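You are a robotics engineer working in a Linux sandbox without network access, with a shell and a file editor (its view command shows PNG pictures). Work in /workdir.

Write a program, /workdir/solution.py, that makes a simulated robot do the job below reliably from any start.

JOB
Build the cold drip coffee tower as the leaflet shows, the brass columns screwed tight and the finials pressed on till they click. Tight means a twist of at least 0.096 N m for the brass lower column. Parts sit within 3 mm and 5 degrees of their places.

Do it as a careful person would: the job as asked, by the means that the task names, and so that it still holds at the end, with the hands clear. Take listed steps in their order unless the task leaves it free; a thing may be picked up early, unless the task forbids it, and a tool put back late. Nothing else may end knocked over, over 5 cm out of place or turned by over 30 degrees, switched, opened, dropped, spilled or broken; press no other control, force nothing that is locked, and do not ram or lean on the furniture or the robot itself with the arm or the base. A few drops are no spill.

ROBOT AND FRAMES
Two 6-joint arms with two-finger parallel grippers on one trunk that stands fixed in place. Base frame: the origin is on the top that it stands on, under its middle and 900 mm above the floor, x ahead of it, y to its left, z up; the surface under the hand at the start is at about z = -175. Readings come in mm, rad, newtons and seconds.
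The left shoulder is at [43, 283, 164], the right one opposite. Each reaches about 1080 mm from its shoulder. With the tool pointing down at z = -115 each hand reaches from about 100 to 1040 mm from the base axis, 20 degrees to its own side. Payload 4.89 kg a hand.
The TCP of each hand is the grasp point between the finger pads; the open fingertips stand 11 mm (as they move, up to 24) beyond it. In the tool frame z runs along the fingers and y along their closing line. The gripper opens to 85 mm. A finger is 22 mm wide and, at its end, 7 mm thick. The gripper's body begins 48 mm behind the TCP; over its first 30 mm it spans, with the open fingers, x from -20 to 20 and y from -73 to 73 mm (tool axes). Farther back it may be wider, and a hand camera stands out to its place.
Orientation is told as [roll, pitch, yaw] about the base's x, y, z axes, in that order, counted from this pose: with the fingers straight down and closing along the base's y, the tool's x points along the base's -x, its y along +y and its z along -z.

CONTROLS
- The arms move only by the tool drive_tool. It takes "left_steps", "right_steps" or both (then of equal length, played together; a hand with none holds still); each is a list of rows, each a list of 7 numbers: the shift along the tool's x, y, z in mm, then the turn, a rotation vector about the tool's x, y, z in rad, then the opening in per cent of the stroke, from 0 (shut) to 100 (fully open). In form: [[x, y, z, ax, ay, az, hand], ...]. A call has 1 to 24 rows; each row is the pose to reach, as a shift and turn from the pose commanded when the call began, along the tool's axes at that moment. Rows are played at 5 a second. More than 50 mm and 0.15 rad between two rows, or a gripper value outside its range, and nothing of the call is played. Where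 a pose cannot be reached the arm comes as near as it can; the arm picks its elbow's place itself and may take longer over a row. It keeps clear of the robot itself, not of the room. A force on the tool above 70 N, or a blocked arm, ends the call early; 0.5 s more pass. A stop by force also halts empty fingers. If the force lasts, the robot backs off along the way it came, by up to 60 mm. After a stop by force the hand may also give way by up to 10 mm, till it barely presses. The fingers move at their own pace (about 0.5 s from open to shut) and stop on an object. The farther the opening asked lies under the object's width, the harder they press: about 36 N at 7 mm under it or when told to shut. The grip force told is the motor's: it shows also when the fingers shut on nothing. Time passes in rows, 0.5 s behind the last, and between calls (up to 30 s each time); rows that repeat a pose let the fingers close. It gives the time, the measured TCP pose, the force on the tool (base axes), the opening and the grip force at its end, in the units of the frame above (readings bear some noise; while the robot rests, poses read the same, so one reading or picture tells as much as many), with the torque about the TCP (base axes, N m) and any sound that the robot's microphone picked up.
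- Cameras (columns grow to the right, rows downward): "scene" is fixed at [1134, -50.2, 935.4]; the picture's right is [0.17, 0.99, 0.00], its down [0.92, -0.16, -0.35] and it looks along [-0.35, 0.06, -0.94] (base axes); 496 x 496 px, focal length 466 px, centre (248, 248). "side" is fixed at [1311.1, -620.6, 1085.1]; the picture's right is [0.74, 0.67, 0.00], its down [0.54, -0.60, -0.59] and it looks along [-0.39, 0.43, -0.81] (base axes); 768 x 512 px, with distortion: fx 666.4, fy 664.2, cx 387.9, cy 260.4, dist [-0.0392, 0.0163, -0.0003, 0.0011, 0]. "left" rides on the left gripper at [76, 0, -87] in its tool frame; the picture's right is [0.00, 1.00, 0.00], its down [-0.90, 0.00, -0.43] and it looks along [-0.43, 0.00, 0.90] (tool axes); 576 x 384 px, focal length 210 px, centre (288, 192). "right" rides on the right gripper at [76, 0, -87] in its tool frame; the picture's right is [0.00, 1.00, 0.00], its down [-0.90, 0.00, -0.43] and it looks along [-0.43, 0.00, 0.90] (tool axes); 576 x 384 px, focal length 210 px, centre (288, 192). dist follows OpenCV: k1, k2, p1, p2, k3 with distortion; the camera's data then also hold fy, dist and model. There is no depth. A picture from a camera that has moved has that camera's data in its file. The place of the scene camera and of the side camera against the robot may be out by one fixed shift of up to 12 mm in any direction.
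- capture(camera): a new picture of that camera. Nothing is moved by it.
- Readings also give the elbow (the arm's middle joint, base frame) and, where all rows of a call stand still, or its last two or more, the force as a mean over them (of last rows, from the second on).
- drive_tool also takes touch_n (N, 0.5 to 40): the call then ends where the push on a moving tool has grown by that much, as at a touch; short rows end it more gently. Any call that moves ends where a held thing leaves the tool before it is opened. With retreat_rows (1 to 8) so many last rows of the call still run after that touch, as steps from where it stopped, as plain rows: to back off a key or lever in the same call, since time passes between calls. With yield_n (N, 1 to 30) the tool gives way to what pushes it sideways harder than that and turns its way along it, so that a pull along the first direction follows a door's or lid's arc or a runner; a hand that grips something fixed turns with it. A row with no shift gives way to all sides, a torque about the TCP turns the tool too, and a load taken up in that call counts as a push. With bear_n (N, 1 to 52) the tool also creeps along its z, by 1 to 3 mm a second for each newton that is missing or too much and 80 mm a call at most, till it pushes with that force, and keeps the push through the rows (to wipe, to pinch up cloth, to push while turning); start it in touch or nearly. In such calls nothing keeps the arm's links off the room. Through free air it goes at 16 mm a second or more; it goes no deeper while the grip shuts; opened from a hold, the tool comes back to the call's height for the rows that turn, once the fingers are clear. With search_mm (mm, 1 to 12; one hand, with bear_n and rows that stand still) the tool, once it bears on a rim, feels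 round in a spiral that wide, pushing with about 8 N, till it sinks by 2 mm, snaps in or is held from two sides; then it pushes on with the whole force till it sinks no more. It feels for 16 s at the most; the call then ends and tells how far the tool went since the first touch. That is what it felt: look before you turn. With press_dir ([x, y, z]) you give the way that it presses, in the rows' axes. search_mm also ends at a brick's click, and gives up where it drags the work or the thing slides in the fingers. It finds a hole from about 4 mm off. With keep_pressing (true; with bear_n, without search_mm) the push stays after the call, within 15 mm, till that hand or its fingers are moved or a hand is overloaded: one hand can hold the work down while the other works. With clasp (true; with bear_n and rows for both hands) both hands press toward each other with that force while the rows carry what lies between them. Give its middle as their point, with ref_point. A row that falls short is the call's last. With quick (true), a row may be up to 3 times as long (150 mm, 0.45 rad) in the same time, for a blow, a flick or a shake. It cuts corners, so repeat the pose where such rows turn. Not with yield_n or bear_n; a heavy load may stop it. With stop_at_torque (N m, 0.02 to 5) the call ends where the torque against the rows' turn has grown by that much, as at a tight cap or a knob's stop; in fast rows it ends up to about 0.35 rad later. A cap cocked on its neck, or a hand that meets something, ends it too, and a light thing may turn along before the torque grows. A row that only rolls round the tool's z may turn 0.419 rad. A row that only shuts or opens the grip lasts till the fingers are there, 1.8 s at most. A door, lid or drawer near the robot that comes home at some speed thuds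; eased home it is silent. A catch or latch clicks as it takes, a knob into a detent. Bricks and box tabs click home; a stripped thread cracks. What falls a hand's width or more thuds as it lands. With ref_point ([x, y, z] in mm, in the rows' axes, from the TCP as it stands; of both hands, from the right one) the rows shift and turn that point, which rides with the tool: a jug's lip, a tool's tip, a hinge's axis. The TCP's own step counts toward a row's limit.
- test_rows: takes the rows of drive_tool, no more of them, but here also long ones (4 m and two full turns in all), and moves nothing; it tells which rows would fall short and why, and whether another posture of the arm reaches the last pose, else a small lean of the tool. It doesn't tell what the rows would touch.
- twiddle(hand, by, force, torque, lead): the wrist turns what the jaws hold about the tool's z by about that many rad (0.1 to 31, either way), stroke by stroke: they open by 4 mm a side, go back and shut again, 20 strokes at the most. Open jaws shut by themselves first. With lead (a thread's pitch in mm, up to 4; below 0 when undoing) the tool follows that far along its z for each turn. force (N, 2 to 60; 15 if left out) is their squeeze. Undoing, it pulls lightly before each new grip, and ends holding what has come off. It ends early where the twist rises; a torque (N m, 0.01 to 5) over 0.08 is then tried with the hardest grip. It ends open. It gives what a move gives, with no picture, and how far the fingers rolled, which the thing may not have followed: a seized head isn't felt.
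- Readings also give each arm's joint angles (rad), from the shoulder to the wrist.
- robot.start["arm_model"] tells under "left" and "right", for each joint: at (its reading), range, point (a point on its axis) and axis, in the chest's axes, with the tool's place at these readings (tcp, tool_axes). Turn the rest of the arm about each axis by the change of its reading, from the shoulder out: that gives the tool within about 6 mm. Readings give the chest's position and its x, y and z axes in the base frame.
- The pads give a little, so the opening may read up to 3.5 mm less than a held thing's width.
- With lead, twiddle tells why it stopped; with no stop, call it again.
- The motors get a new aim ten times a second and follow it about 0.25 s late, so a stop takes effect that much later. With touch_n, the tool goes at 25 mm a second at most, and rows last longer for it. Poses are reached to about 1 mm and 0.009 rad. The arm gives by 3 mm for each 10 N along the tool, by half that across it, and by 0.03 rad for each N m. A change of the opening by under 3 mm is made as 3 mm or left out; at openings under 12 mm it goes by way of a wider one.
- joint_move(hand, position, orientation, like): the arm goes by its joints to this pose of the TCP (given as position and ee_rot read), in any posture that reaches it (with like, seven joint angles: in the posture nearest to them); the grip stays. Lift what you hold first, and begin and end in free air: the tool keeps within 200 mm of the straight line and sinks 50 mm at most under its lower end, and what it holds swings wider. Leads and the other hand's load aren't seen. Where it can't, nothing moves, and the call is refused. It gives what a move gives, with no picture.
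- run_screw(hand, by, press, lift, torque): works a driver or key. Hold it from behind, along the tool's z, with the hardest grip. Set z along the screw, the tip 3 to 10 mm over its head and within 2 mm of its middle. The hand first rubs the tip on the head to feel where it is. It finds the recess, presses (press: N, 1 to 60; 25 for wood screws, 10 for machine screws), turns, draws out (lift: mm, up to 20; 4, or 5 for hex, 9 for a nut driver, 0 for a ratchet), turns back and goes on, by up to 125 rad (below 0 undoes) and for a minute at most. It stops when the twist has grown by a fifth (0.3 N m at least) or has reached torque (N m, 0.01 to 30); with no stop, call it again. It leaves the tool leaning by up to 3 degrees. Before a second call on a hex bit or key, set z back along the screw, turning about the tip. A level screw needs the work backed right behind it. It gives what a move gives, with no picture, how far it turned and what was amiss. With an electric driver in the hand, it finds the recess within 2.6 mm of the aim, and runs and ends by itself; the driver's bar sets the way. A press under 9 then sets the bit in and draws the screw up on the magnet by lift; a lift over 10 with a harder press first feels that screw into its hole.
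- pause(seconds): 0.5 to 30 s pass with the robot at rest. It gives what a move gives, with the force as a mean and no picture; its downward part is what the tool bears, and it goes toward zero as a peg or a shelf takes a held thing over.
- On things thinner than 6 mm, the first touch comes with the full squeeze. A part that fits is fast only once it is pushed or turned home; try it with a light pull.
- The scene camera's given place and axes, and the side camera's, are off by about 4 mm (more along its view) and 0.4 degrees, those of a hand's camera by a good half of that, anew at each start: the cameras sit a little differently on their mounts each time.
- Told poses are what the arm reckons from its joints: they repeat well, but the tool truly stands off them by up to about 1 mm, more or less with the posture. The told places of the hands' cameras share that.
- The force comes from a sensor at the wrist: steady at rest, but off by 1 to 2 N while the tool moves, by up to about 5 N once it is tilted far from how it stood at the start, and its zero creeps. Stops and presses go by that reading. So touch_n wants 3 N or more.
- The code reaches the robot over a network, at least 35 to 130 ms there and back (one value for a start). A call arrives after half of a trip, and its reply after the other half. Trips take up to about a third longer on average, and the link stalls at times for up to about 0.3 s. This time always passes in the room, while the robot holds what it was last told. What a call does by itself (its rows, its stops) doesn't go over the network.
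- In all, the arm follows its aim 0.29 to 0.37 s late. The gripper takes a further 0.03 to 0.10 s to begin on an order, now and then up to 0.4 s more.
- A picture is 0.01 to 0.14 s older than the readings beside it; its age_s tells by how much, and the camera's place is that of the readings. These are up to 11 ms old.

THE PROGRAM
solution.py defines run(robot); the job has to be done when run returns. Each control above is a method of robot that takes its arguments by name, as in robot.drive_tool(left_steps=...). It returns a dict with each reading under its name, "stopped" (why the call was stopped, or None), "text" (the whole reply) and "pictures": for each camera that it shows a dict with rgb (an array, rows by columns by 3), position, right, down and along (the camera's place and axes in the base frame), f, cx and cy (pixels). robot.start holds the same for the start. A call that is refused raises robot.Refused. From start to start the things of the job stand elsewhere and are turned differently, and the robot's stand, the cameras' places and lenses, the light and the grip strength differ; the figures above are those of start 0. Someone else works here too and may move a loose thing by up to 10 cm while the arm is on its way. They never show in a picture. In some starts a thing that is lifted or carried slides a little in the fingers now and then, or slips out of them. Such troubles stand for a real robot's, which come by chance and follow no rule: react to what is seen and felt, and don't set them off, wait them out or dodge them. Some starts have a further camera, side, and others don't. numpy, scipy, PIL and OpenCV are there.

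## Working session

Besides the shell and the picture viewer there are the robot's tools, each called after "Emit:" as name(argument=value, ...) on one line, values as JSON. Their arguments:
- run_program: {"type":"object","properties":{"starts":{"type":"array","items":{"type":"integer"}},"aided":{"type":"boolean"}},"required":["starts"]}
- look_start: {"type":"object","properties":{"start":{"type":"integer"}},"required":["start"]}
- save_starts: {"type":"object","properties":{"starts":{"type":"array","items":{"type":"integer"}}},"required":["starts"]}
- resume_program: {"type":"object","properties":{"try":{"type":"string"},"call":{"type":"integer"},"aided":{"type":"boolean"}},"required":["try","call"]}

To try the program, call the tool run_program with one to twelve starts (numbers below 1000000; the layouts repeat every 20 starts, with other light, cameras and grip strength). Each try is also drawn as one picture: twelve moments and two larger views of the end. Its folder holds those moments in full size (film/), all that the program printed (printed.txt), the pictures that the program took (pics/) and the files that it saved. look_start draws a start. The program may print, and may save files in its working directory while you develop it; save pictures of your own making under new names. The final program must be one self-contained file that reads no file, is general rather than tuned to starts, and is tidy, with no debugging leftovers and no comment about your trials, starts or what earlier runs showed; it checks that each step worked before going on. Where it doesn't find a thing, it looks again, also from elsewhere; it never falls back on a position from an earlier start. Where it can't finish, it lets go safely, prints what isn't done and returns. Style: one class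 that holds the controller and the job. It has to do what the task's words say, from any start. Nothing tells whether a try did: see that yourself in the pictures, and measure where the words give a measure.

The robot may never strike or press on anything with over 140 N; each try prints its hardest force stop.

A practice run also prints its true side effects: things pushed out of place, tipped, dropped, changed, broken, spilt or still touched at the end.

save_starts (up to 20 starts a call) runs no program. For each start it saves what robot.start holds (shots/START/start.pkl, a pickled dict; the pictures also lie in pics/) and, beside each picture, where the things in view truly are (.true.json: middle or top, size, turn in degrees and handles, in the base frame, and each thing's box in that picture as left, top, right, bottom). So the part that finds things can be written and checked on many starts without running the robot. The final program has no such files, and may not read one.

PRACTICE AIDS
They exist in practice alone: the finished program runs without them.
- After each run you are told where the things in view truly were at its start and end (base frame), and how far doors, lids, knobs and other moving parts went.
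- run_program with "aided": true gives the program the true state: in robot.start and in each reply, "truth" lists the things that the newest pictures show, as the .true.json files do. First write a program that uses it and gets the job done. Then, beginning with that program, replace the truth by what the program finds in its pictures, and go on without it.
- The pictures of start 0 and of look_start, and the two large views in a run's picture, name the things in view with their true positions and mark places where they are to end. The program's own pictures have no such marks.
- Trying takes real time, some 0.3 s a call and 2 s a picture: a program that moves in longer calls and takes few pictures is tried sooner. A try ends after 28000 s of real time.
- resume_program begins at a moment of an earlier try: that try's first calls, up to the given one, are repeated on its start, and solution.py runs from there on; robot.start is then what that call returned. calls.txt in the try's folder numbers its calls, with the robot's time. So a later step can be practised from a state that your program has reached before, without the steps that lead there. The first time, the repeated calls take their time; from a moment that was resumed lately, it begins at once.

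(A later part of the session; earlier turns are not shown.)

```bash
cd /workdir; ls; ls dev; wc -l dev/p*.py; cat dev/mk.sh; cat dev/sec.sh; cat dev/scen.txt; cat dev/devfoot.py
```

```text
dev
ex1.py
ex2.py
ex3.py
ex4.py
geo.py
lib0.py
pics
rect.py
runs
shots
solution.py
start0
v
view.py
base.pkl
devfoot.py
dims.py
dims2.py
dims3.py
mk.sh
mock.py
off.py
p1_old.txt
p1_shapes.py
p1_v010.txt
p2_v010.txt
p2_vision.py
p3_old.txt
p3_robot.py
p3_v010.txt
scen.txt
sec.sh
t2.py
t3.py
t4.py
t_cal.py
t_cal2.py
t_cent.py
t_detect.py
t_held.py
t_tray.py
t_tray2.py
  444 dev/p1_shapes.py
  309 dev/p2_vision.py
  729 dev/p3_robot.py
 1482 total
#!/bin/bash
# mk.sh [final | dev | resume RUN CALL]   (scenarios in scen.txt)
cd /workdir/dev
cat p1_shapes.py p2_vision.py p3_robot.py > ../solution.py
case "$1" in
 final) sed -i '/# DBG$/d' ../solution.py;;
 dev) printf "\n_N0 = 0\n_RESUME = None\n" >> ../solution.py; cat scen.txt devfoot.py >> ../solution.py;;
 resume) printf "\n_N0 = $3\n_RESUME = '/workdir/runs/$2/state$3.pkl'\n" >> ../solution.py; cat scen.txt devfoot.py >> ../solution.py;;
esac
python3 -c "import ast;ast.parse(open('../solution.py').read())"
#!/bin/bash
# sec.sh RUN STEP [maxlines]
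awk "/^--- step $2 /{f=1;print;next} /^--- step/{f=0} f" /workdir/runs/$1/debug.txt | grep -v '^      pic\|     press' | sed 's/stopped in row//; s/(right hand)//; s/(left hand)//; s/\.0,/,/g; s/\.0\]/]/g; s/  */ /g' | cut -c1-170 | head -${3:-30}
_SCEN = {0: {1: 0.7, 5: 0.7, 14: 0.6}, 1: {2: 0.9, 8: 0.7, 18: 0.7}, 2: {4: 0.7, 10: 0.7, 19: 0.7}, 3: {6: 0.7, 9: 0.7, 15: 0.9},
 4: {7: 0.7, 11: 0.9, 16: 0.4}, 5: {1: 'torque', 2: 'unscrew', 13: 0.7, 17: 0.7},
 6: {k: 'unconfirm' for k in (1, 4, 5, 6, 7, 8, 9, 10, 13, 14, 17, 18, 19)},
 7: {k: 1.0 for k in (4, 5, 6, 7, 8, 9)}, 8: {k: 1.0 for k in (10, 13, 14, 17, 18, 19)},
 9: {1: 0.3, 4: 0.3, 5: 0.4, 7: 0.3, 8: 0.4, 9: 0.4}, 10: {6: 0.3, 10: 0.3, 14: 0.3, 17: 0.3, 18: 0.4, 19: 0.4},
 11: {3: 1.0, 12: 0.5, 15: 0.75, 16: 0.85}}


# ================================================================ development harness
import pickle as _pk, time as _tm, traceback as _tb, sys as _sys, builtins as _bi
_LAY = [[669,-48],[684,-48],[715,-118],[659,-76],[730,-69],[779,-84],[757,-57],[748,-54],[672,-100],[708,-86],[713,-51],[775,-89],[713,-73],[768,-15],[665,1],[700,-113],[669,-132],[770,-23],[758,-55],[769,-95]]
_dbg = None
def print(*a, **k):
    _bi.print(*a, file=_dbg); _dbg.flush()
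    if str(a[0]).startswith(('Stopped', 'The tower', 'A finial', '!!')): _bi.print(*a)
class _Proxy:
    def __init__(s, r):
        s._r = r; s.start = r.start; s.Refused = r.Refused; s.n = _N0; s.log = []; s.drop = None; s.b = None
    def raw(s, name, **kw):
        r = getattr(s._r, name)(**kw); s.n += 1
        s.log.append((s.n, name, kw, r))
        extra = [l for l in r['text'].split('\n') if not l.startswith(('left', 'right', 'chest', 't:', 'fingers rolled', 'strokes')) and name != 'capture' and 'changed by as much' not in l]
        if extra: print('      #%d' % s.n, name, [e[:130] for e in extra])
        if name == 'capture':
            print('      pic #%d' % s.n)
            b = s.b; lite = lambda t: (t.kind, t.p, t.R)
            r['_known'] = dict(tower=[lite(t) for t in b.tower], loose=[lite(t) for t in b.loose], held=b.held and lite(b.held), mount=dict(b.mount), table_z=b.table_z)
        return r
    def __getattr__(s, name):
        def call(**kw):
            if name == 'drive_tool' and s.drop is not None:
                key = [k for k in kw if k.endswith('_steps')][0]; rows = kw[key]; k = int(s.drop * (len(rows) - 1)); s.drop = None
                wide = min(100, (s.b.width(key[:-6]) + 10) / .85)
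                rows = rows[:k] + [r[:6] + [wide] for r in (rows[k:] + rows[-1:])[:2]]
                s.raw(name, **{key: rows[:24]})
                r = dict(s.raw(name, **{key: [[0] * 7]})); r['stopped'] = 'harness drop'
                print('!! dropped at', r[key[:-6] + '_position'], 'call', s.n)
                return r
            return s.raw(name, **kw)
        return call
def run(robot):
    global _dbg
    _dbg = open('debug.txt', 'w')
    px = _Proxy(robot); b = px.b = TowerBuilder(px); t0 = _tm.time(); c0 = _tm.process_time()
    base = [t['centre'][:2] for t in robot.start.get('truth', []) if 'base' in t['name']]
    lay = int(np.argmin(np.linalg.norm(np.array(_LAY) - base[0], axis=1))) if base else -1
    scen = dict(_SCEN.get(lay if not _RESUME else 'resume', {})); print('!! layout', lay, scen)
    keep = ('aim', 'opening', 'mount', 'table_z', 'trays', 'loose', 'tower', 'held', 'mislaid', 'felt', 'sounds')
    old = {k: getattr(b, k) for k in ('fit', 'attempt', 'carry', 'confirm', 'screw', 'calibrate', 'survey', 'park')}
    def fit(step):
        print('--- step', len(b.tower), step[0], 'call', px.n, 't', b.state['t'], 'real %.0f cpu %.0f' % (_tm.time() - t0, _tm.process_time() - c0))
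        if len(b.tower) > scen.get('stop', 99): raise RuntimeError('dev stop')
        b.tries = 0
        old['fit'](step)
        if b.tries > 1: print('!! step', len(b.tower) - 1, step[0], 'took', b.tries, 'attempts')
    def attempt(hand, step):
        b.tries += 1
        _pk.dump({k: vars(b)[k] for k in keep}, open('state%d.pkl' % px.n, 'wb'))
        print(' -- attempt', b.tries, 'call', px.n)
        return old['attempt'](hand, step)
    def carry(hand, step):
        if isinstance(scen.get(len(b.tower)), float): px.drop = scen.pop(len(b.tower))
        return old['carry'](hand, step)
    def confirm(hand, seat):
        k = len(b.tower); ok = old['confirm'](hand, seat)
        if scen.get(k) == 'unconfirm' and ok:
            scen.pop(k); b.tower.pop(); return False
        return ok
    def screw(hand, gap):
        k = len(b.tower); ok = old['screw'](hand, gap)
        if scen.get(k) == 'torque':
            b.grip(hand, 0); r = px.raw('pause', seconds=1); print('!! torque0', r[hand + '_ft_torque'], r[hand + '_ee_rot'])
            sign = -1
            for i in range(12):
                p, R = b.aim[hand]; b.drive(hand, [(p, R @ turn([0, 0, sign * 0.012]))], hold=2)
                print('!! torque', i, b.state[hand + '_ft_torque'], b.state[hand + '_ee_rot'])
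        if scen.get(k) == 'unscrew':
            scen.pop(k); b.unscrew(hand); return False
        return ok
    b.fit, b.attempt, b.carry, b.confirm, b.screw = fit, attempt, carry, confirm, screw
    try:
        if _RESUME:
            vars(b).update(_pk.load(open(_RESUME, 'rb')))
            for t in b.loose + b.tower: t.shape = SHAPES[t.kind]
            step = LEAFLET[len(b.tower) - 1]; b.tries = 0
            if not any(b.attempt(HANDLING[step[0]].hand, step) for _ in range(8)): raise RuntimeError('resume failed')
            for step in LEAFLET[len(b.tower) - 1:]: b.fit(step)
            for h in SIDE: b.park(h)
        else:
            b.build()
    except Exception:
        print('!!', _tb.format_exc())
    print('!! end call', px.n, 'sim %.0f real %.0f cpu %.0f' % (b.state['t'], _tm.time() - t0, _tm.process_time() - c0))
    _pk.dump((robot.start, px.log), open('log.pkl', 'wb'))
```

```bash
cd /workdir; cat dev/p1_shapes.py
```

```text
"""Builds the cold drip coffee tower, step by step as its leaflet shows.

Parts are found by fitting their known outlines to the hand cameras' pictures. Lengths are in
mm, angles in rad; a pose is a position p and a rotation matrix R in the robot's base frame.
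"""
from functools import lru_cache
from types import SimpleNamespace as Record

import cv2
import numpy as np
from scipy.optimize import least_squares
from scipy.spatial.distance import cdist
from scipy.spatial.transform import Rotation

UP = np.array([0.0, 0.0, 1.0])
TOOL_DOWN = np.diag([-1.0, 1.0, -1.0])
TABLE_Z = -175.0
TRAY_FLOOR = 4.0
TRAY_SIZE = np.array([303.0, 264.0, 13.4])
COLUMN_CIRCLE = 60.0
THIRD = 2 * np.pi / 3


# ---------------------------------------------------------------- geometry

def turn(rotvec):
    return Rotation.from_rotvec(rotvec).as_matrix()


def spin(angle):
    return turn(angle * UP)


def unit(vector):
    return vector / (np.linalg.norm(vector) + 1e-9)


def bearing(vector):
    return np.arctan2(vector[1], vector[0])


def heading(R):
    return bearing(R[:, 0])


def tilt(R):
    return np.arccos(np.clip(R[2, 2], -1, 1))


def angle_between(R, other):
    return Rotation.from_matrix(R.T @ other).magnitude()


def leaning(azimuth, angle):
    """The turn that leans the upright by the angle toward the azimuth."""
    return spin(azimuth) @ turn([0, angle, 0])


def at_height(p, z):
    return np.array([p[0], p[1], z])


def level_distance(a, b):
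    return np.hypot(a[0] - b[0], a[1] - b[1])


def wrap(angle, period=2 * np.pi):
    return (angle + period / 2) % period - period / 2


def radial(angle):
    return np.stack([np.cos(angle), np.sin(angle), np.zeros_like(angle)], axis=-1)


def arc(centre, r, start=0.0, end=2 * np.pi):
    """Points and tangents of a level arc."""
    n = int(np.clip(r * (end - start) / 2.5, 10, 56))
    angles = start + (end - start) * (np.arange(n) + 0.5) / n
    return np.asarray(centre) + r * radial(angles), radial(angles + np.pi / 2)


def line(a, b):
    """Points and tangents of a straight edge."""
    a, b = np.asarray(a, float), np.asarray(b, float)
    length = np.linalg.norm(b - a)
    n = max(3, int(length / 3))
    return a + (b - a) * (np.arange(n)[:, None] + 0.5) / n, np.tile((b - a) / length, (n, 1))


def ring(r, z, n=10):
    return r * radial(np.arange(n) * 2 * np.pi / n) + z * UP


def stack(*heights):
    return np.outer(heights, UP)


def rectangle(length, width, z, corner=0.0):
    """The four sides of a level rectangle, each cut short at its corners."""
    x, y = length / 2, width / 2
    return [edge for s in (-1, 1) for edge in (line((s * x, corner - y, z), (s * x, y - corner, z)),
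                                               line((corner - x, s * y, z), (x - corner, s * y, z)))]


def grid(*axes):
    return np.stack(np.meshgrid(*axes, indexing="ij"), axis=-1).reshape(-1, len(axes))


def span(reach, step):
    return step * np.arange(-round(reach / step), round(reach / step) + 1)


# ---------------------------------------------------------------- the parts

def lathe(section, rims=(), at=(0, 0, 0), sides=True):
    """A turned solid: its (radius, height) section and the corners of it that show as rims."""
    section = np.array(section, float)
    radius, top = section.max(axis=0)
    solid = np.zeros((int(4 * top) + 8, int(8 * radius) + 16), np.uint8)
    middle = solid.shape[1] // 2
    for side in (-1, 1):
        cv2.fillPoly(solid, [np.int32(np.round(section * [4 * side, 4] + [middle, 4]))], 1)
    solid = cv2.erode(solid, np.ones((5, 5), np.uint8))[:, middle:]
    walls = [(a, b) for a, b in zip(section, section[1:]) if sides and b[1] > a[1] + 4]
    levels = [level for a, b in zip(section, section[1:])
              for level in np.linspace(a, b, int(np.linalg.norm(b - a) / 5) + 2)[1:]]
    return Record(section=section, rims=section[list(rims)], walls=walls, solid=solid > 0,
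                  skin=np.vstack([ring(r, z, 8 + int(r)) for r, z in levels]) + at,
                  at=np.array(at, float), radius=radius, top=top)


def resting_tilts(piece):
    """The tilts at which a turned solid can lie on a flat top, and the one at which it tips over."""
    rows, radii = np.nonzero(piece.solid)
    r, z = (piece.section - [0, np.average(rows, weights=radii + 0.5) / 4 - 1]).T
    tilts = np.radians(np.arange(181))
    lift = (np.outer(np.sin(tilts), r) - np.outer(np.cos(tilts), z)).max(axis=1)
    lowest = [k for k in range(181) if lift[k] == lift[max(k - 8, 0):k + 9].min()]
    return tilts[lowest], tilts[np.argmax(np.diff(lift) < 0)]


def shape(pieces, colour, core, curves=(), period=None, rest=TRAY_FLOOR, clear=False):
    """colour: HSV bounds of the points in core; period: the turn after which it looks the same;
    rest: how high over the table its underside waits; clear: what lies behind it shows through."""
    body = pieces[0]
    widest = body.section[body.section[:, 0] > body.radius - 0.5, 1]
    tilts, tipping = resting_tilts(body)
    return Record(pieces=pieces, colour=colour, core=np.array(core, float), curves=list(curves),
                  period=period, rest=rest, clear=clear, tilts=[0.0] if period else tilts,
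                  tipping=tipping, waist=widest.mean(), skin=np.vstack([s.skin for s in pieces]),
                  height=max(s.at[2] + s.top for s in pieces),
                  radius=max(np.hypot(*s.at[:2]) + s.radius for s in pieces))


def edges_only(curves):
    return Record(pieces=[], curves=curves, period=2 * np.pi, height=0.0)


def column_places():
    return COLUMN_CIRCLE * radial(THIRD * np.arange(3))


def column(shoulder, top, colour):
    section = [(0, 0), (8.8, 0), (8.8, shoulder), (4.7, shoulder), (4.7, top - 2), (3, top), (0, top)]
    return shape([lathe(section, (1, 2, 4))], colour, stack(*np.linspace(5, top - 8, 14)))


def base_shape():
    plate = lathe([(0, 0), (82, 0), (82, 18), (80, 20), (0, 20)], sides=False)
    collar = lathe([(30.3, 0), (36, 0), (36, 6), (32.3, 6)], (0, 1, 2, 3), (0, 0, 20))
    studs = [lathe([(0, 0), (3, 0), (3, 11), (2, 12), (0, 12)], (1, 2), at + 20 * UP)
             for at in column_places()]
    label = [(points - [60, 0, 0], tangents) for points, tangents in rectangle(13.2, 50.2, 20.3)]
    return shape([plate, collar] + studs, ((28, 55), (0.1, 0.6), (0.55, 1)), ring(34.2, 26, 16),
                 label, 2 * np.pi, 0.0)


def shelf_shape():
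    pieces = [lathe([(18.7, 0), (41, 0), (41, 8), (18.7, 8)], (3,), sides=False)]
    curves = []
    for k, at in enumerate(column_places()):
        angle, out, side = k * THIRD, at / COLUMN_CIRCLE, 13.4 * radial(k * THIRD + np.pi / 2)
        pieces.append(lathe([(5.4, 0), (13.4, 0), (13.4, 8), (5.4, 8)], (3,), at, False))
        pieces.append(lathe([(0, 0), (10, 0), (10, 8), (0, 8)], (), 44 * out, False))
        curves += [arc(at + 8 * UP, 13.4, angle - 1.5, angle + 1.5),
                   arc(8 * UP, 41, angle + 0.37, angle + THIRD - 0.37)]
        curves += [line(40 * out + s * side + 8 * UP, at + s * side + 8 * UP) for s in (-1, 1)]
    return shape(pieces, WALNUT, ring(30, 8, 12), curves, THIRD, TRAY_FLOOR + 12)


WALNUT = ((14, 34), (0.26, 0.62), (0.15, 0.85))
BRASS = ((33, 64), (0.42, 1), (0.2, 1))
SHAPES = {
    "base": base_shape(),
    "shelf": shelf_shape(),
    "tray": edges_only([edge for d in (-3, 3) for edge in rectangle(*TRAY_SIZE + [d, d, 0], 18)]),
    "brass column": column(95, 116, BRASS),
    "black column": column(80, 97, ((-180, 360), (0, 0.42), (0, 0.55))),
    "finial": shape(
        [lathe([(0, 0), (9.3, 0), (9.3, 15.7), (4.9, 20.3), (0, 20.3)], (1, 2, 3))],
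        ((33, 64), (0.33, 1), (0.2, 1)), np.vstack([ring(6, 5, 5), ring(6, 14, 5)])),
    "carafe": shape(
        [lathe([(0, 0), (29.5, 0), (29.5, 37), (21, 55), (21, 65), (17.5, 65), (17.5, 55), (0, 55)],
               (1, 4, 5))],
        ((-180, 360), (0, 0.3), (0.42, 1)), np.vstack([ring(19, 65), ring(12, 50, 5)]), clear=True),
    "funnel": shape(
        [lathe([(0, 0), (15, 0), (16, 8), (23.5, 8), (23.5, 20), (20.4, 20), (5, 3), (0, 3)],
               (1, 3, 4, 5))],
        ((212, 232), (0.48, 1), (0.15, 1)), np.vstack([ring(19, 18), ring(11, 12, 5)])),
    "cup": shape(
        [lathe([(0, 0), (17, 0), (17, 13.5), (26.6, 13.5), (27, 59), (24, 59), (24, 17.5), (0, 17.5)],
               (1, 3, 4, 5))],
        ((16, 38), (0.47, 1), (0.25, 1)), np.vstack([ring(16, 22), ring(16, 42)]), clear=True),
    "chamber": shape(
        [lathe([(0, 0), (17, 0), (17, 13.5), (29.5, 13.5), (29.5, 70), (26.5, 70), (26.5, 17.5),
                (0, 17.5)], (1, 3, 4, 5))],
        ((198, 216), (0.26, 0.64), (0.3, 1)), np.vstack([ring(18, 22), ring(18, 50)]), clear=True),
    "valve": shape(
        [lathe([(0, 0), (11, 0), (11, 11), (5.8, 11), (5.8, 42), (4.8, 43), (0, 43)], (1, 2, 4))],
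        ((-15, 12), (0.4, 1), (0.2, 1)), np.vstack([ring(7, 7, 6), stack(16, 24, 32, 39)])),
    "filter": shape(
        [lathe([(0, 0), (21.5, 0), (23, 1.5), (23, 5), (6, 5), (6, 31), (5, 32), (0, 32)],
               (2, 3, 5))],
        ((-180, 360), (0, 0.13), (0.74, 1)), ring(16, 5, 12)),
    "spreader": shape(
        [lathe([(0, 0), (23, 0), (23, 6), (27, 6), (27, 9), (7, 9), (7, 22), (6, 23), (0, 23)],
               (1, 3, 4, 5, 6))],
        ((-180, 360), (0, 0.17), (0.3, 1)), np.vstack([ring(23.5, 9), ring(15, 9)])),
    "lid": shape(
        [lathe([(0, 0), (25.5, 0), (25.5, 6), (29.5, 6), (29.5, 11), (9, 11), (9, 24), (7.5, 25.5),
                (0, 25.5)], (1, 3, 4, 5, 6))],
        WALNUT, np.vstack([ring(24, 11), ring(13, 11, 5)])),
}
TRAY_COLOURS = {"right": ((62, 140), (0.12, 0.55), (0.3, 1)),
                "left": ((150, 260), (0.03, 0.3), (0.25, 0.9))}


def thing(kind, p, R=None):
    return Record(kind=kind, shape=SHAPES[kind], p=np.array(p, float),
                  R=np.eye(3) if R is None else R, examined=False)


def moved(item, shift, R=None, about=None):
    """A copy of the thing, turned by R about a point (its own origin if none), then shifted."""
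    R = np.eye(3) if R is None else R
    about = item.p if about is None else about
    return Record(**{**vars(item), "p": about + R @ (item.p - about) + shift, "R": R @ item.R})


def skin_of(item):
    return item.p + item.shape.skin @ item.R.T


def top_of(item):
    return skin_of(item)[:, 2].max()


def bottom_of(item):
    return skin_of(item)[:, 2].min()


def middle_of(item):
    return item.p + item.shape.height / 2 * item.R[:, 2]


def resting(kind, R, place):
    """A thing in the attitude R, its middle over the place and its lowest point level with it."""
    item = thing(kind, np.zeros(3), R)
    return moved(item, place - at_height(middle_of(item), bottom_of(item)))


def without(items, item):
    return [other for other in items if other is not item]


def behind(points, eye, piece):
    """Which of the points, given in the frame of the piece's part, it hides from the eye."""
    start = points - piece.at
    ray = eye - points
    ray /= np.linalg.norm(ray, axis=1)[:, None]
    closest = (piece.top / 2 * UP - start)[:, None] @ ray[:, :, None]
    reach = np.hypot(piece.radius, piece.top / 2)
    near, far = np.maximum(closest[:, 0] - reach, 0.7), np.maximum(closest[:, 0] + reach, 0.7)
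    path = start[:, None] + (near + (far - near) * np.linspace(0, 1, 40))[..., None] * ray[:, None]
    rows = np.clip(np.round(4 * path[..., 2]).astype(int) + 4, 0, piece.solid.shape[0] - 1)
    cols = np.minimum(np.round(4 * np.hypot(path[..., 0], path[..., 1])).astype(int),
                      piece.solid.shape[1] - 1)
    return piece.solid[rows, cols].any(axis=1)


def unhidden(points, eye, items):
    seen = np.ones(len(points), bool)
    for item in items:
        local, local_eye = (points - item.p) @ item.R, (eye - item.p) @ item.R
        for piece in item.shape.pieces:
            seen &= ~behind(local, local_eye, piece)
    return seen


def outline(item, eye, others=()):
    """Points and tangents of the thing's edges that can be seen from the eye."""
    curves = list(item.shape.curves)
    for piece in item.shape.pieces:
        curves += [arc(piece.at + z * UP, r) for r, z in piece.rims]
        x, y, z = (eye - item.p) @ item.R - piece.at
        for (r0, z0), (r1, z1) in piece.walls:
            cos = (r0 + (z - z0) * (r1 - r0) / (z1 - z0)) / max(np.hypot(x, y), 1e-6)
            for side in (-1, 1) if abs(cos) < 1 else ():
                out = radial(np.arctan2(y, x) + side * np.arccos(cos))
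                curves.append(line(piece.at + r0 * out + z0 * UP, piece.at + r1 * out + z1 * UP))
    points = np.vstack([c[0] for c in curves]) @ item.R.T + item.p
    tangents = np.vstack([c[1] for c in curves]) @ item.R.T
    seen = unhidden(points, eye, [item, *others])
    return points[seen], tangents[seen]


def merged(items, eye):
    """One rigid thing made of all the edges of the items that can be seen from the eye."""
    origin = items[0].p
    edges = [outline(item, eye, without(items, item)) for item in items]
    form = edges_only([(points - origin, tangents) for points, tangents in edges])
    return Record(shape=form, p=origin, R=np.eye(3))


# ---------------------------------------------------------------- the hand and its room

SIDE = {"left": 1, "right": -1}
OTHER = {"left": "right", "right": "left"}
STROKE = 85.0
SHOULDER = np.array([50.0, 283.0, 164.0])
LENS = np.array([75.7, 0.0, -87.4])
LENS_AXES = np.array([[0, 1, 0], [-0.90264, 0, -0.43039], [-0.43039, 0, 0.90264]])
LENS_BOX = ((54, -22, -110), (100, 22, -66))


def tool_down(yaw, pitch=0.0):
    return leaning(yaw, pitch) @ TOOL_DOWN


def yaw_of(R):
    return heading(R @ TOOL_DOWN)


def finger_reach(opening):
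    """How far the fingertips stand beyond the TCP at this opening."""
    return 24.2 - 57.15 + np.sqrt(57.15 ** 2 - (opening / 2 - 6) ** 2)


def finger_boxes(opening):
    """Boxes (low corner, high corner) in the tool's frame that hold the fingers and the palm."""
    tip, half = finger_reach(opening), opening / 2
    boxes = [((-20, -73, -100), (20, 73, -48))]
    for low, high in (((-11.5, half, tip - 40), (11.5, half + 7, tip)),
                      ((-7.5, half, tip - 40), (7.5, half + 14, tip - 5)),
                      ((-19.5, min(half, 8), -60), (19.5, half + 14, tip - 38)),
                      ((-14, half, -60), (14, half + 40, tip - 43))):
        boxes += [(low, high), ((low[0], -high[1], low[2]), (high[0], -low[1], high[2]))]
    return np.array(boxes, float)


@lru_cache
def gripper_balls(opening):
    """Balls (x, y, z, radius) in the tool's frame that make up the gripper and its camera."""
    balls = [grid([0], [0], np.arange(-110, -240, -20), [42])]
    for low, high in np.concatenate([finger_boxes(opening), [LENS_BOX]]):
        box = grid(*[np.linspace(a, b, int((b - a) / 5) + 2) for a, b in zip(low, high)], [0])
        balls.append(box[((box[:, :3] == low) | (box[:, :3] == high)).any(axis=1)])
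    return np.vstack(balls)


def wrist_joints(hand, p, R):
    """The middles of the wrist's three joints, from the tool's end on, and the shoulder."""
    shoulder, last = SHOULDER * [1, SIDE[hand], 1], p - 242 * R[:, 2]
    across = unit(np.cross(UP, last - shoulder))
    middle = last + 100 * unit(np.cross(across, R[:, 2]))
    return last, middle, middle + 127 * SIDE[hand] * across, shoulder


def within_reach(hand, p, R):
    """Whether the arm is long enough for the pose and its last joint can turn that far."""
    last, middle, _, shoulder = wrist_joints(hand, p, R)
    rolled = np.arccos(np.clip(unit(middle - last) @ R[:, 0], -1, 1))
    return np.linalg.norm(middle - shoulder) < 795 and rolled < 2.8 and abs(yaw_of(R)) < 2.7


def hand_balls(hand, p, R, opening):
    """Balls (x, y, z, radius) that make up the gripper and the wrist at a pose."""
    balls = gripper_balls(opening).copy()
    balls[:, :3] = balls[:, :3] @ R.T + p
    last, middle, first, _ = wrist_joints(hand, p, R)
    wrist = np.vstack([np.linspace(last, middle, 3), np.linspace(middle, first, 4)])
    return np.vstack([balls, np.column_stack([wrist, np.full(len(wrist), 58.0)])])


def posts_of(items):
    """Upright posts (x, y, radius, top) that hold the things."""
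    posts = [np.zeros((0, 4))]
    for item in items:
        if tilt(item.R) > 0.1:
            posts.append(np.insert(skin_of(item), 2, 1.0, axis=1))
            continue
        for piece in item.shape.pieces:
            r, z = piece.section[piece.section[:, 0] > 0].T
            posts.append(np.insert(item.p + (piece.at + stack(*z)) @ item.R.T, 2, r, axis=1))
    return np.vstack(posts)


def clearance(balls, posts, enough=12.0):
    """The least gap between balls and posts, up to enough. A gap in height counts fourfold."""
    gap, lowest = enough, balls[:, 2] - balls[:, 3]
    for band in np.array_split(posts[np.argsort(posts[:, 3])], 8):
        low = lowest < band[:, 3].max(initial=-np.inf) + enough / 4
        aside = cdist(balls[low, :2], band[:, :2]) - band[:, 2] - balls[low, 3:]
        gap = np.maximum(aside, 4 * (lowest[low, None] - band[:, 3])).min(initial=gap)
    return gap


def tray_posts(tray, beside):
    """Posts for a tray's rim and floor and for what stands beside it, given in the tray's frame."""
    rim = np.vstack([points for points, _ in rectangle(*TRAY_SIZE)])
    posts = np.vstack([np.insert(rim, 2, 3.5, axis=1), beside,
                       grid(span(120, 30), span(105, 35), [25], [TRAY_FLOOR])])
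    posts[:, [0, 1, 3]] = posts[:, [0, 1, 3]] @ tray.R.T + tray.p
    return posts


def option(p, R, width, opening, cost, then=()):
    """A pose for the hand, which needs room there open and shut, and at the poses that follow."""
    return Record(p=p, R=R, width=width, opening=opening, cost=cost,
                  stances=[(p, R, width), (p, R, opening), *then])


def roomiest(hand, options, posts, roomy=10.0):
    """The option that gives the hand most room between the posts at the least cost."""
    best, best_merit = None, -np.inf
    for pose in sorted(options, key=lambda pose: pose.cost):
        if roomy - pose.cost > best_merit and all(within_reach(hand, p, R) for p, R, _ in pose.stances):
            pose.room = min(clearance(hand_balls(hand, *stance), posts, roomy) for stance in pose.stances)
            merit = pose.room + 8 * min(pose.room - 2, 0) - pose.cost
            if merit > best_merit:
                best, best_merit = pose, merit
    if best is None:
        raise RuntimeError(f"a part lies beyond the reach of the {hand} hand")
    return best
```

```bash
cd /workdir; cat dev/p2_vision.py
```

```text
# ---------------------------------------------------------------- pictures

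def make_view(picture, mount=np.zeros(6)):
    """Prepares a picture for fitting; mount is the shift and turn of the camera in its own axes."""
    rgb = picture["rgb"].astype(np.float32) / 255
    left, _, right = np.linalg.svd(np.array([picture[k] for k in ("right", "down", "along")]))
    lab = cv2.cvtColor(rgb, cv2.COLOR_RGB2Lab)
    soft = cv2.GaussianBlur(lab, (0, 0), 0.7)
    du, dv = (cv2.Sobel(soft, cv2.CV_32F, i, 1 - i, scale=1 / 8) for i in (1, 0))
    uu, vv, uv = (du * du).sum(axis=2), (dv * dv).sum(axis=2), (du * dv).sum(axis=2)
    hsv = cv2.cvtColor(cv2.GaussianBlur(rgb, (0, 0), 0.6), cv2.COLOR_RGB2HSV)
    hsv[..., 0] -= 360 * (hsv[..., 0] > 330)
    free = np.zeros(rgb.shape[:2], np.uint8)
    free[3:-3, 3:-3] = 1
    view = Record(told_eye=np.array(picture["position"], float), told_axes=left @ right,
                  f=picture["f"], centre=np.array([picture["cx"], picture["cy"]]) - 0.5,
                  lab=lab, hsv=hsv, free=free,
                  grain=np.dstack([uu - vv, 2 * uv]) / (uu + vv + 3.0)[..., None])
    return remounted(view, mount)


def remounted(view, mount):
    return Record(**{**vars(view), "eye": view.told_eye + mount[:3] @ view.told_axes,
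                     "axes": turn(mount[3:]) @ view.told_axes})


def project(view, points):
    seen = (points - view.eye) @ view.axes.T
    return view.centre + view.f * seen[..., :2] / np.maximum(seen[..., 2:], 5.0)


def on_level(view, uv, z):
    """Where the rays of pixels meet the level z."""
    rays = np.column_stack([(uv - view.centre) / view.f, np.ones(len(uv))]) @ view.axes
    return view.eye + rays * (z - view.eye[2]) / rays[:, 2:]


def normals(view, points, tangents):
    step = project(view, points + 0.1 * tangents) - project(view, points)
    step /= np.linalg.norm(step, axis=-1, keepdims=True) + 1e-9
    return step[..., ::-1] * [1, -1]


def pixels(image, uv):
    cols = np.clip(np.rint(uv[..., 0]), 0, image.shape[1] - 1).astype(int)
    rows = np.clip(np.rint(uv[..., 1]), 0, image.shape[0] - 1).astype(int)
    return image[rows, cols]


def cover(view, points):
    """Takes what lies behind the convex hull of the points out of the view."""
    hull = cv2.convexHull(np.int32(np.clip(project(view, points), -4000, 4000)))
    cv2.fillConvexPoly(view.free, hull, 0)
    cv2.polylines(view.free, [hull], True, 0, 3)


def cover_thing(view, item):
    for piece in item.shape.pieces:
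        cover(view, item.p + piece.skin @ item.R.T)


def rub_out(view, item):
    """Takes a known thing out of the view, but for a flat top on which something may lie."""
    if not item.shape.period:
        return cover_thing(view, item)
    for u, v in np.int32(np.clip(np.rint(project(view, outline(item, view.eye)[0])), -9, 4000)):
        cv2.circle(view.free, (u, v), 2, 0, -1)


def in_sight(view, item, others=()):
    """The share of the thing's outline that lies open in the view."""
    points = outline(item, view.eye, others)[0]
    return pixels(view.free, project(view, points)).sum() / max(len(outline(item, view.eye)[0]), 1)


def coloured(view, bounds):
    low, high = np.array(bounds, np.float32).T
    return ((view.hsv >= low) & (view.hsv <= high)).all(axis=2)


def edge_scores(view, points, tangents, shifts):
    """For each shift of an outline, how well the picture's edges run along it (up to 1)."""
    n = normals(view, points + shifts.mean(axis=0), tangents)
    wanted = np.column_stack([n[:, 0] ** 2 - n[:, 1] ** 2, 2 * n[:, 0] * n[:, 1]])
    uv = project(view, points + shifts[:, None])
    free = pixels(view.free, uv)
    agreement = (pixels(view.grain, uv) * wanted).sum(axis=2)
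    return (agreement * free).sum(axis=1) / np.maximum(free.sum(axis=1), 0.5 * len(points) + 1)


def nearest_edges(view, uv, n, reach):
    """Where an edge crosses the normal of each outline pixel, and which of them have one."""
    steps = np.arange(-reach - 0.75, reach + 0.76, 0.25)
    profile = 0
    for aside in (-1, 0, 1):
        at = uv[:, None] + steps[:, None] * n[:, None] + aside * (n[:, None, ::-1] * [1, -1])
        profile = profile + cv2.remap(view.lab, at.astype(np.float32), None, cv2.INTER_CUBIC) / 3
    slope, steps = np.linalg.norm(profile[:, 4:] - profile[:, :-4], axis=2), steps[3:-3]
    before, here, after = slope[:, :-2], slope[:, 1:-1], slope[:, 2:]
    merit = here * (here >= before) * (here > after) * np.exp(-0.5 * (steps / reach) ** 2)
    best = np.arange(len(uv)), merit.argmax(axis=1)
    bend = np.minimum(before[best] - 2 * here[best] + after[best], -1e-6)
    offset = steps[best[1]] + np.clip(0.125 * (before[best] - after[best]) / bend, -0.25, 0.25)
    return uv + offset[:, None] * n, merit[best] > 2.0


def solve(scene, spread, others=(), reaches=(3, 2, 1.5, 1.5)):
    """Fits outlines to edges. scene(x) lists (view, thing) pairs for the unknowns x, which are
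    expected within spread of zero. Returns x and the share of the outline that met an edge."""
    spread = np.asarray(spread, float)
    x, share = np.zeros(len(spread)), 0.0
    for reach in reaches:
        matches, total = [], 0
        for view, item in scene(x):
            points, tangents = outline(item, view.eye, others)
            seen = pixels(view.free, project(view, points)) > 0
            if seen.sum() < 12:
                return x, 0.0
            points, n = points[seen], normals(view, points[seen], tangents[seen])
            edges, found = nearest_edges(view, project(view, points), n, reach)
            matches.append(((points[found] - item.p) @ item.R, edges[found], n[found]))
            total += len(points)

        def misses(x):
            return np.concatenate([((project(view, local @ item.R.T + item.p) - edges) * n).sum(axis=1)
                                   for (view, item), (local, edges, n) in zip(scene(x), matches)])

        miss = misses(x)
        slopes = np.column_stack([misses(x + step) - miss for step in np.diag(spread / 100)]) * 100
        change = np.zeros(len(x))
        for _ in range(6):
            weight = 2.0 / (1 + ((miss + slopes @ change) / (0.25 * reach)) ** 2)
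            change = -np.linalg.solve((slopes.T * weight) @ slopes + np.eye(len(x)),
                                      (slopes.T * weight) @ miss + x / spread)
        x = x + change * spread
        share = (np.abs(miss + slopes @ change) < 0.7).sum() / total
    return x, share


def settle(views, item, freedoms, others=()):
    """Fits a thing's pose. freedoms: rows of (shift, rotation vector), each as long as expected."""
    freedoms = np.array(freedoms, float)

    def posed(x):
        return moved(item, x @ freedoms[:, :3], turn(x @ freedoms[:, 3:]), middle_of(item))

    x, share = solve(lambda x: [(view, posed(x)) for view in views], np.ones(len(freedoms)), others)
    return posed(x), share


def apart(view, item, other):
    """By how many pixels the outlines of two poses of a thing lie apart in the view."""
    points, tangents = outline(item, view.eye)
    steps = project(view, (points - item.p) @ item.R @ other.R.T + other.p) - project(view, points)
    across = np.abs((steps * normals(view, points, tangents)).sum(axis=1))
    return np.percentile(across * pixels(view.free, project(view, points)), 90)


STILL = np.zeros((1, 3))
ON_LEVEL = np.diag([3, 3, 0, 0, 0, 0.05])[[0, 1, 5]]
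ANY_WAY = np.diag([3, 3, 3, 0.1, 0.1, 0.1])


def level_shifts(reach, step):
    return grid(span(reach, step), span(reach, step), [0.0])


def best_shift(views, item, shifts, turns=STILL, others=()):
    """The thing at that shift and turn where its outline meets most edges, and its score."""
    best, best_score = item, -1.0
    for rotvec in turns:
        turned = moved(item, 0, turn(rotvec), middle_of(item))
        scores = np.mean([edge_scores(view, *outline(turned, view.eye, others), shifts)
                          for view in views], axis=0)
        if scores.max() > best_score:
            best, best_score = moved(turned, shifts[scores.argmax()]), scores.max()
    return best, best_score


def near(view, item, reach, others=()):
    """Roughly where the view shows a thing that is within reach of its last place."""
    turns = stack(*span(0.07, 0.035)) if item.shape.period else STILL
    return best_shift([view], item, level_shifts(reach, 1.0), turns, others)[0]


def follow(view, item, reach, others=()):
    """Fits a thing near its last place. Returns it and the share of its outline that was met."""
    return settle([view], near(view, item, reach, others), ON_LEVEL, others)


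def sight(view, item):
    """Fits a standing thing as one view shows it, however far off the camera's told place is."""
    ray = unit(item.p - view.eye)
    fits = [settle([view], near(view, moved(item, depth * ray), 10), [*ON_LEVEL, (*4 * ray, 0, 0, 0)])
            for depth in (-9, -3, 3, 9)]
    return max(fits, key=lambda fit: fit[1])[0]


def colour_share(view, item, shifts, mask):
    uv = project(view, item.shape.core @ item.R.T + item.p + shifts[:, None])
    free = pixels(view.free, uv)
    return (pixels(mask, uv) * free).sum(axis=1) / np.maximum(free.sum(axis=1), 0.6 * uv.shape[1])


def rated(views, item, others=(), freedoms=ON_LEVEL):
    """The thing fitted where it is, with the trust that the pictures give it (0 to 1)."""
    item, share = settle(views, item, freedoms, others)
    colour = np.mean([colour_share(view, item, STILL, coloured(view, item.shape.colour)) for view in views])
    score = best_shift(views, item, STILL, others=others)[1]
    item.trust = (1.0 if item.shape.clear else min(1.0, colour / 0.7)) * np.sqrt(share * max(score, 0.0))
    return item


def attitudes(kind, angle, z):
    """A thing resting at this tilt on the level z, turned to all sides."""
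    turns = int(np.clip(0.55 * SHAPES[kind].height, 20, 64)) if np.sin(angle) > 0.01 else 1
    return [resting(kind, leaning(2 * np.pi * k / turns, angle), z * UP) for k in range(turns)]


def detect(view, poses, centre, reach, most):
    """The likeliest places, best first, within reach of the centre, of a thing in one of the poses."""
    form = poses[0].shape
    mask = coloured(view, form.colour) | form.clear
    tile, hits = grid(np.arange(-24, 24, 2.0), np.arange(-24, 24, 2.0), [0.0]), [np.zeros((1, 5))]
    for k, pose in enumerate(poses):
        for middle in at_height(centre, 0) + level_shifts(reach, 48.0):
            item = moved(pose, middle)
            colour = colour_share(view, item, tile, mask)
            shifts, colour = tile[colour > 0.55], colour[colour > 0.55]
            if len(shifts):
                points, tangents = outline(item, view.eye)
                if form.period:
                    round_part = np.linalg.norm((points - item.p)[:, :2], axis=1) < 41.5
                    points, tangents = points[round_part], tangents[round_part]
                scores = edge_scores(view, points, tangents, shifts) * np.minimum(1, colour / 0.8)
                hits.append(np.column_stack([scores, np.full(len(scores), k), middle + shifts])[scores > 0.2])
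    hits, found = np.vstack(hits), []
    while len(found) < most and hits[:, 0].any():
        _, k, *place = hits[hits[:, 0].argmax()]
        hits[np.linalg.norm(hits[:, 2:] - place, axis=1) < form.radius + 4, 0] = 0
        turns = stack(*np.arange(0, form.period, 0.04)) if form.period else STILL
        item = best_shift([view], moved(poses[int(k)], place), level_shifts(2, 1.0), turns)[0]
        found.append(rated([view], item))
    return sorted(found, key=lambda item: -item.trust)


def standing(view, kind, table_z, most):
    """The likeliest places in the view of things of a kind that wait on the table."""
    poses = attitudes(kind, 0.0, table_z + SHAPES[kind].rest)
    return detect(view, poses, view.eye + [50, 0, 0], 240, most)


def refine(views, item, others):
    """Fits a thing that is only roughly known, in place and attitude, to several views."""
    wide, close = grid(span(16, 2), span(16, 2), span(24, 2)), grid(*[span(3, 1.5)] * 3)
    item = best_shift(views, item, wide, others=others)[0]
    for axis in np.vstack([np.eye(3), np.eye(3) / 2]):
        item = best_shift(views, item, close, np.outer(span(0.24, 0.08), axis), others)[0]
    return rated(views, item, others, ANY_WAY)


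def recognise(views, hunch, others):
    """Works out from several views how a thing lies that is suspected in about this place."""
    middle, guesses = middle_of(hunch), [hunch]
    for angle in hunch.shape.tilts:
        poses = attitudes(hunch.kind, angle, bottom_of(hunch))
        for guess in detect(views[0], poses, middle, 0, 1):
            guesses.append(guess)
            if len(poses) > 1:
                guesses.append(moved(guess, 0, spin(np.pi), middle_of(guess)))
    item = max((refine(views, guess, others) for guess in guesses), key=lambda item: item.trust)
    off = min(np.subtract(item.shape.tilts, tilt(item.R)), key=abs)
    level = moved(item, 0, turn(off * unit(np.cross(UP, item.R[:, 2]))), middle_of(item))
    level = rated(views, level, others, ANY_WAY[[0, 1, 2, 5]])
    return level if level.trust > item.trust - 0.04 else item


def fit_mount(views, base):
    """From several views of the base: how the camera sits, where the base stands, and the share
    of its outline that is then met."""
    spread = np.array([2.5, 2.5, 4] + [0.004] * 3 + [8, 8, 1.0, 0.05])
    marks = ring(COLUMN_CIRCLE, 20, 6)

    def scene(x):
        item = moved(base, x[6:9], spin(x[9]))
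        return [(remounted(view, x[:6]), item) for view in views]

    def marked(pairs):
        return np.ravel([project(view, marks @ item.R.T + item.p) for view, item in pairs])

    sighted = marked([(view, sight(view, base)) for view in views])
    rough = spread * least_squares(lambda x: np.append(2 * (marked(scene(x * spread)) - sighted), x),
                                   np.zeros(len(spread)), loss="soft_l1").x
    x, share = solve(lambda x: scene(rough + x), spread)
    return (rough + x)[:6], scene(rough + x)[0][1], share


def find_tray(view, bounds, table_z):
    """The tray of this colour, or None."""
    mask = np.uint8(coloured(view, bounds)) * view.free
    blobs, _ = cv2.findContours(mask, cv2.RETR_EXTERNAL, cv2.CHAIN_APPROX_NONE)
    if not blobs:
        return None
    border = on_level(view, max(blobs, key=cv2.contourArea)[:, 0], table_z + TRAY_SIZE[2])
    tray = thing("tray", [*cv2.minAreaRect(np.float32(border[:, :2]))[0], table_z])
    tray = best_shift([view], tray, level_shifts(33, 3), stack(*span(0.4, 0.02)))[0]
    tray, score = best_shift([view], tray, level_shifts(3, 0.5), stack(*span(0.02, 0.004)))
    return tray if score > 0.5 else None
```

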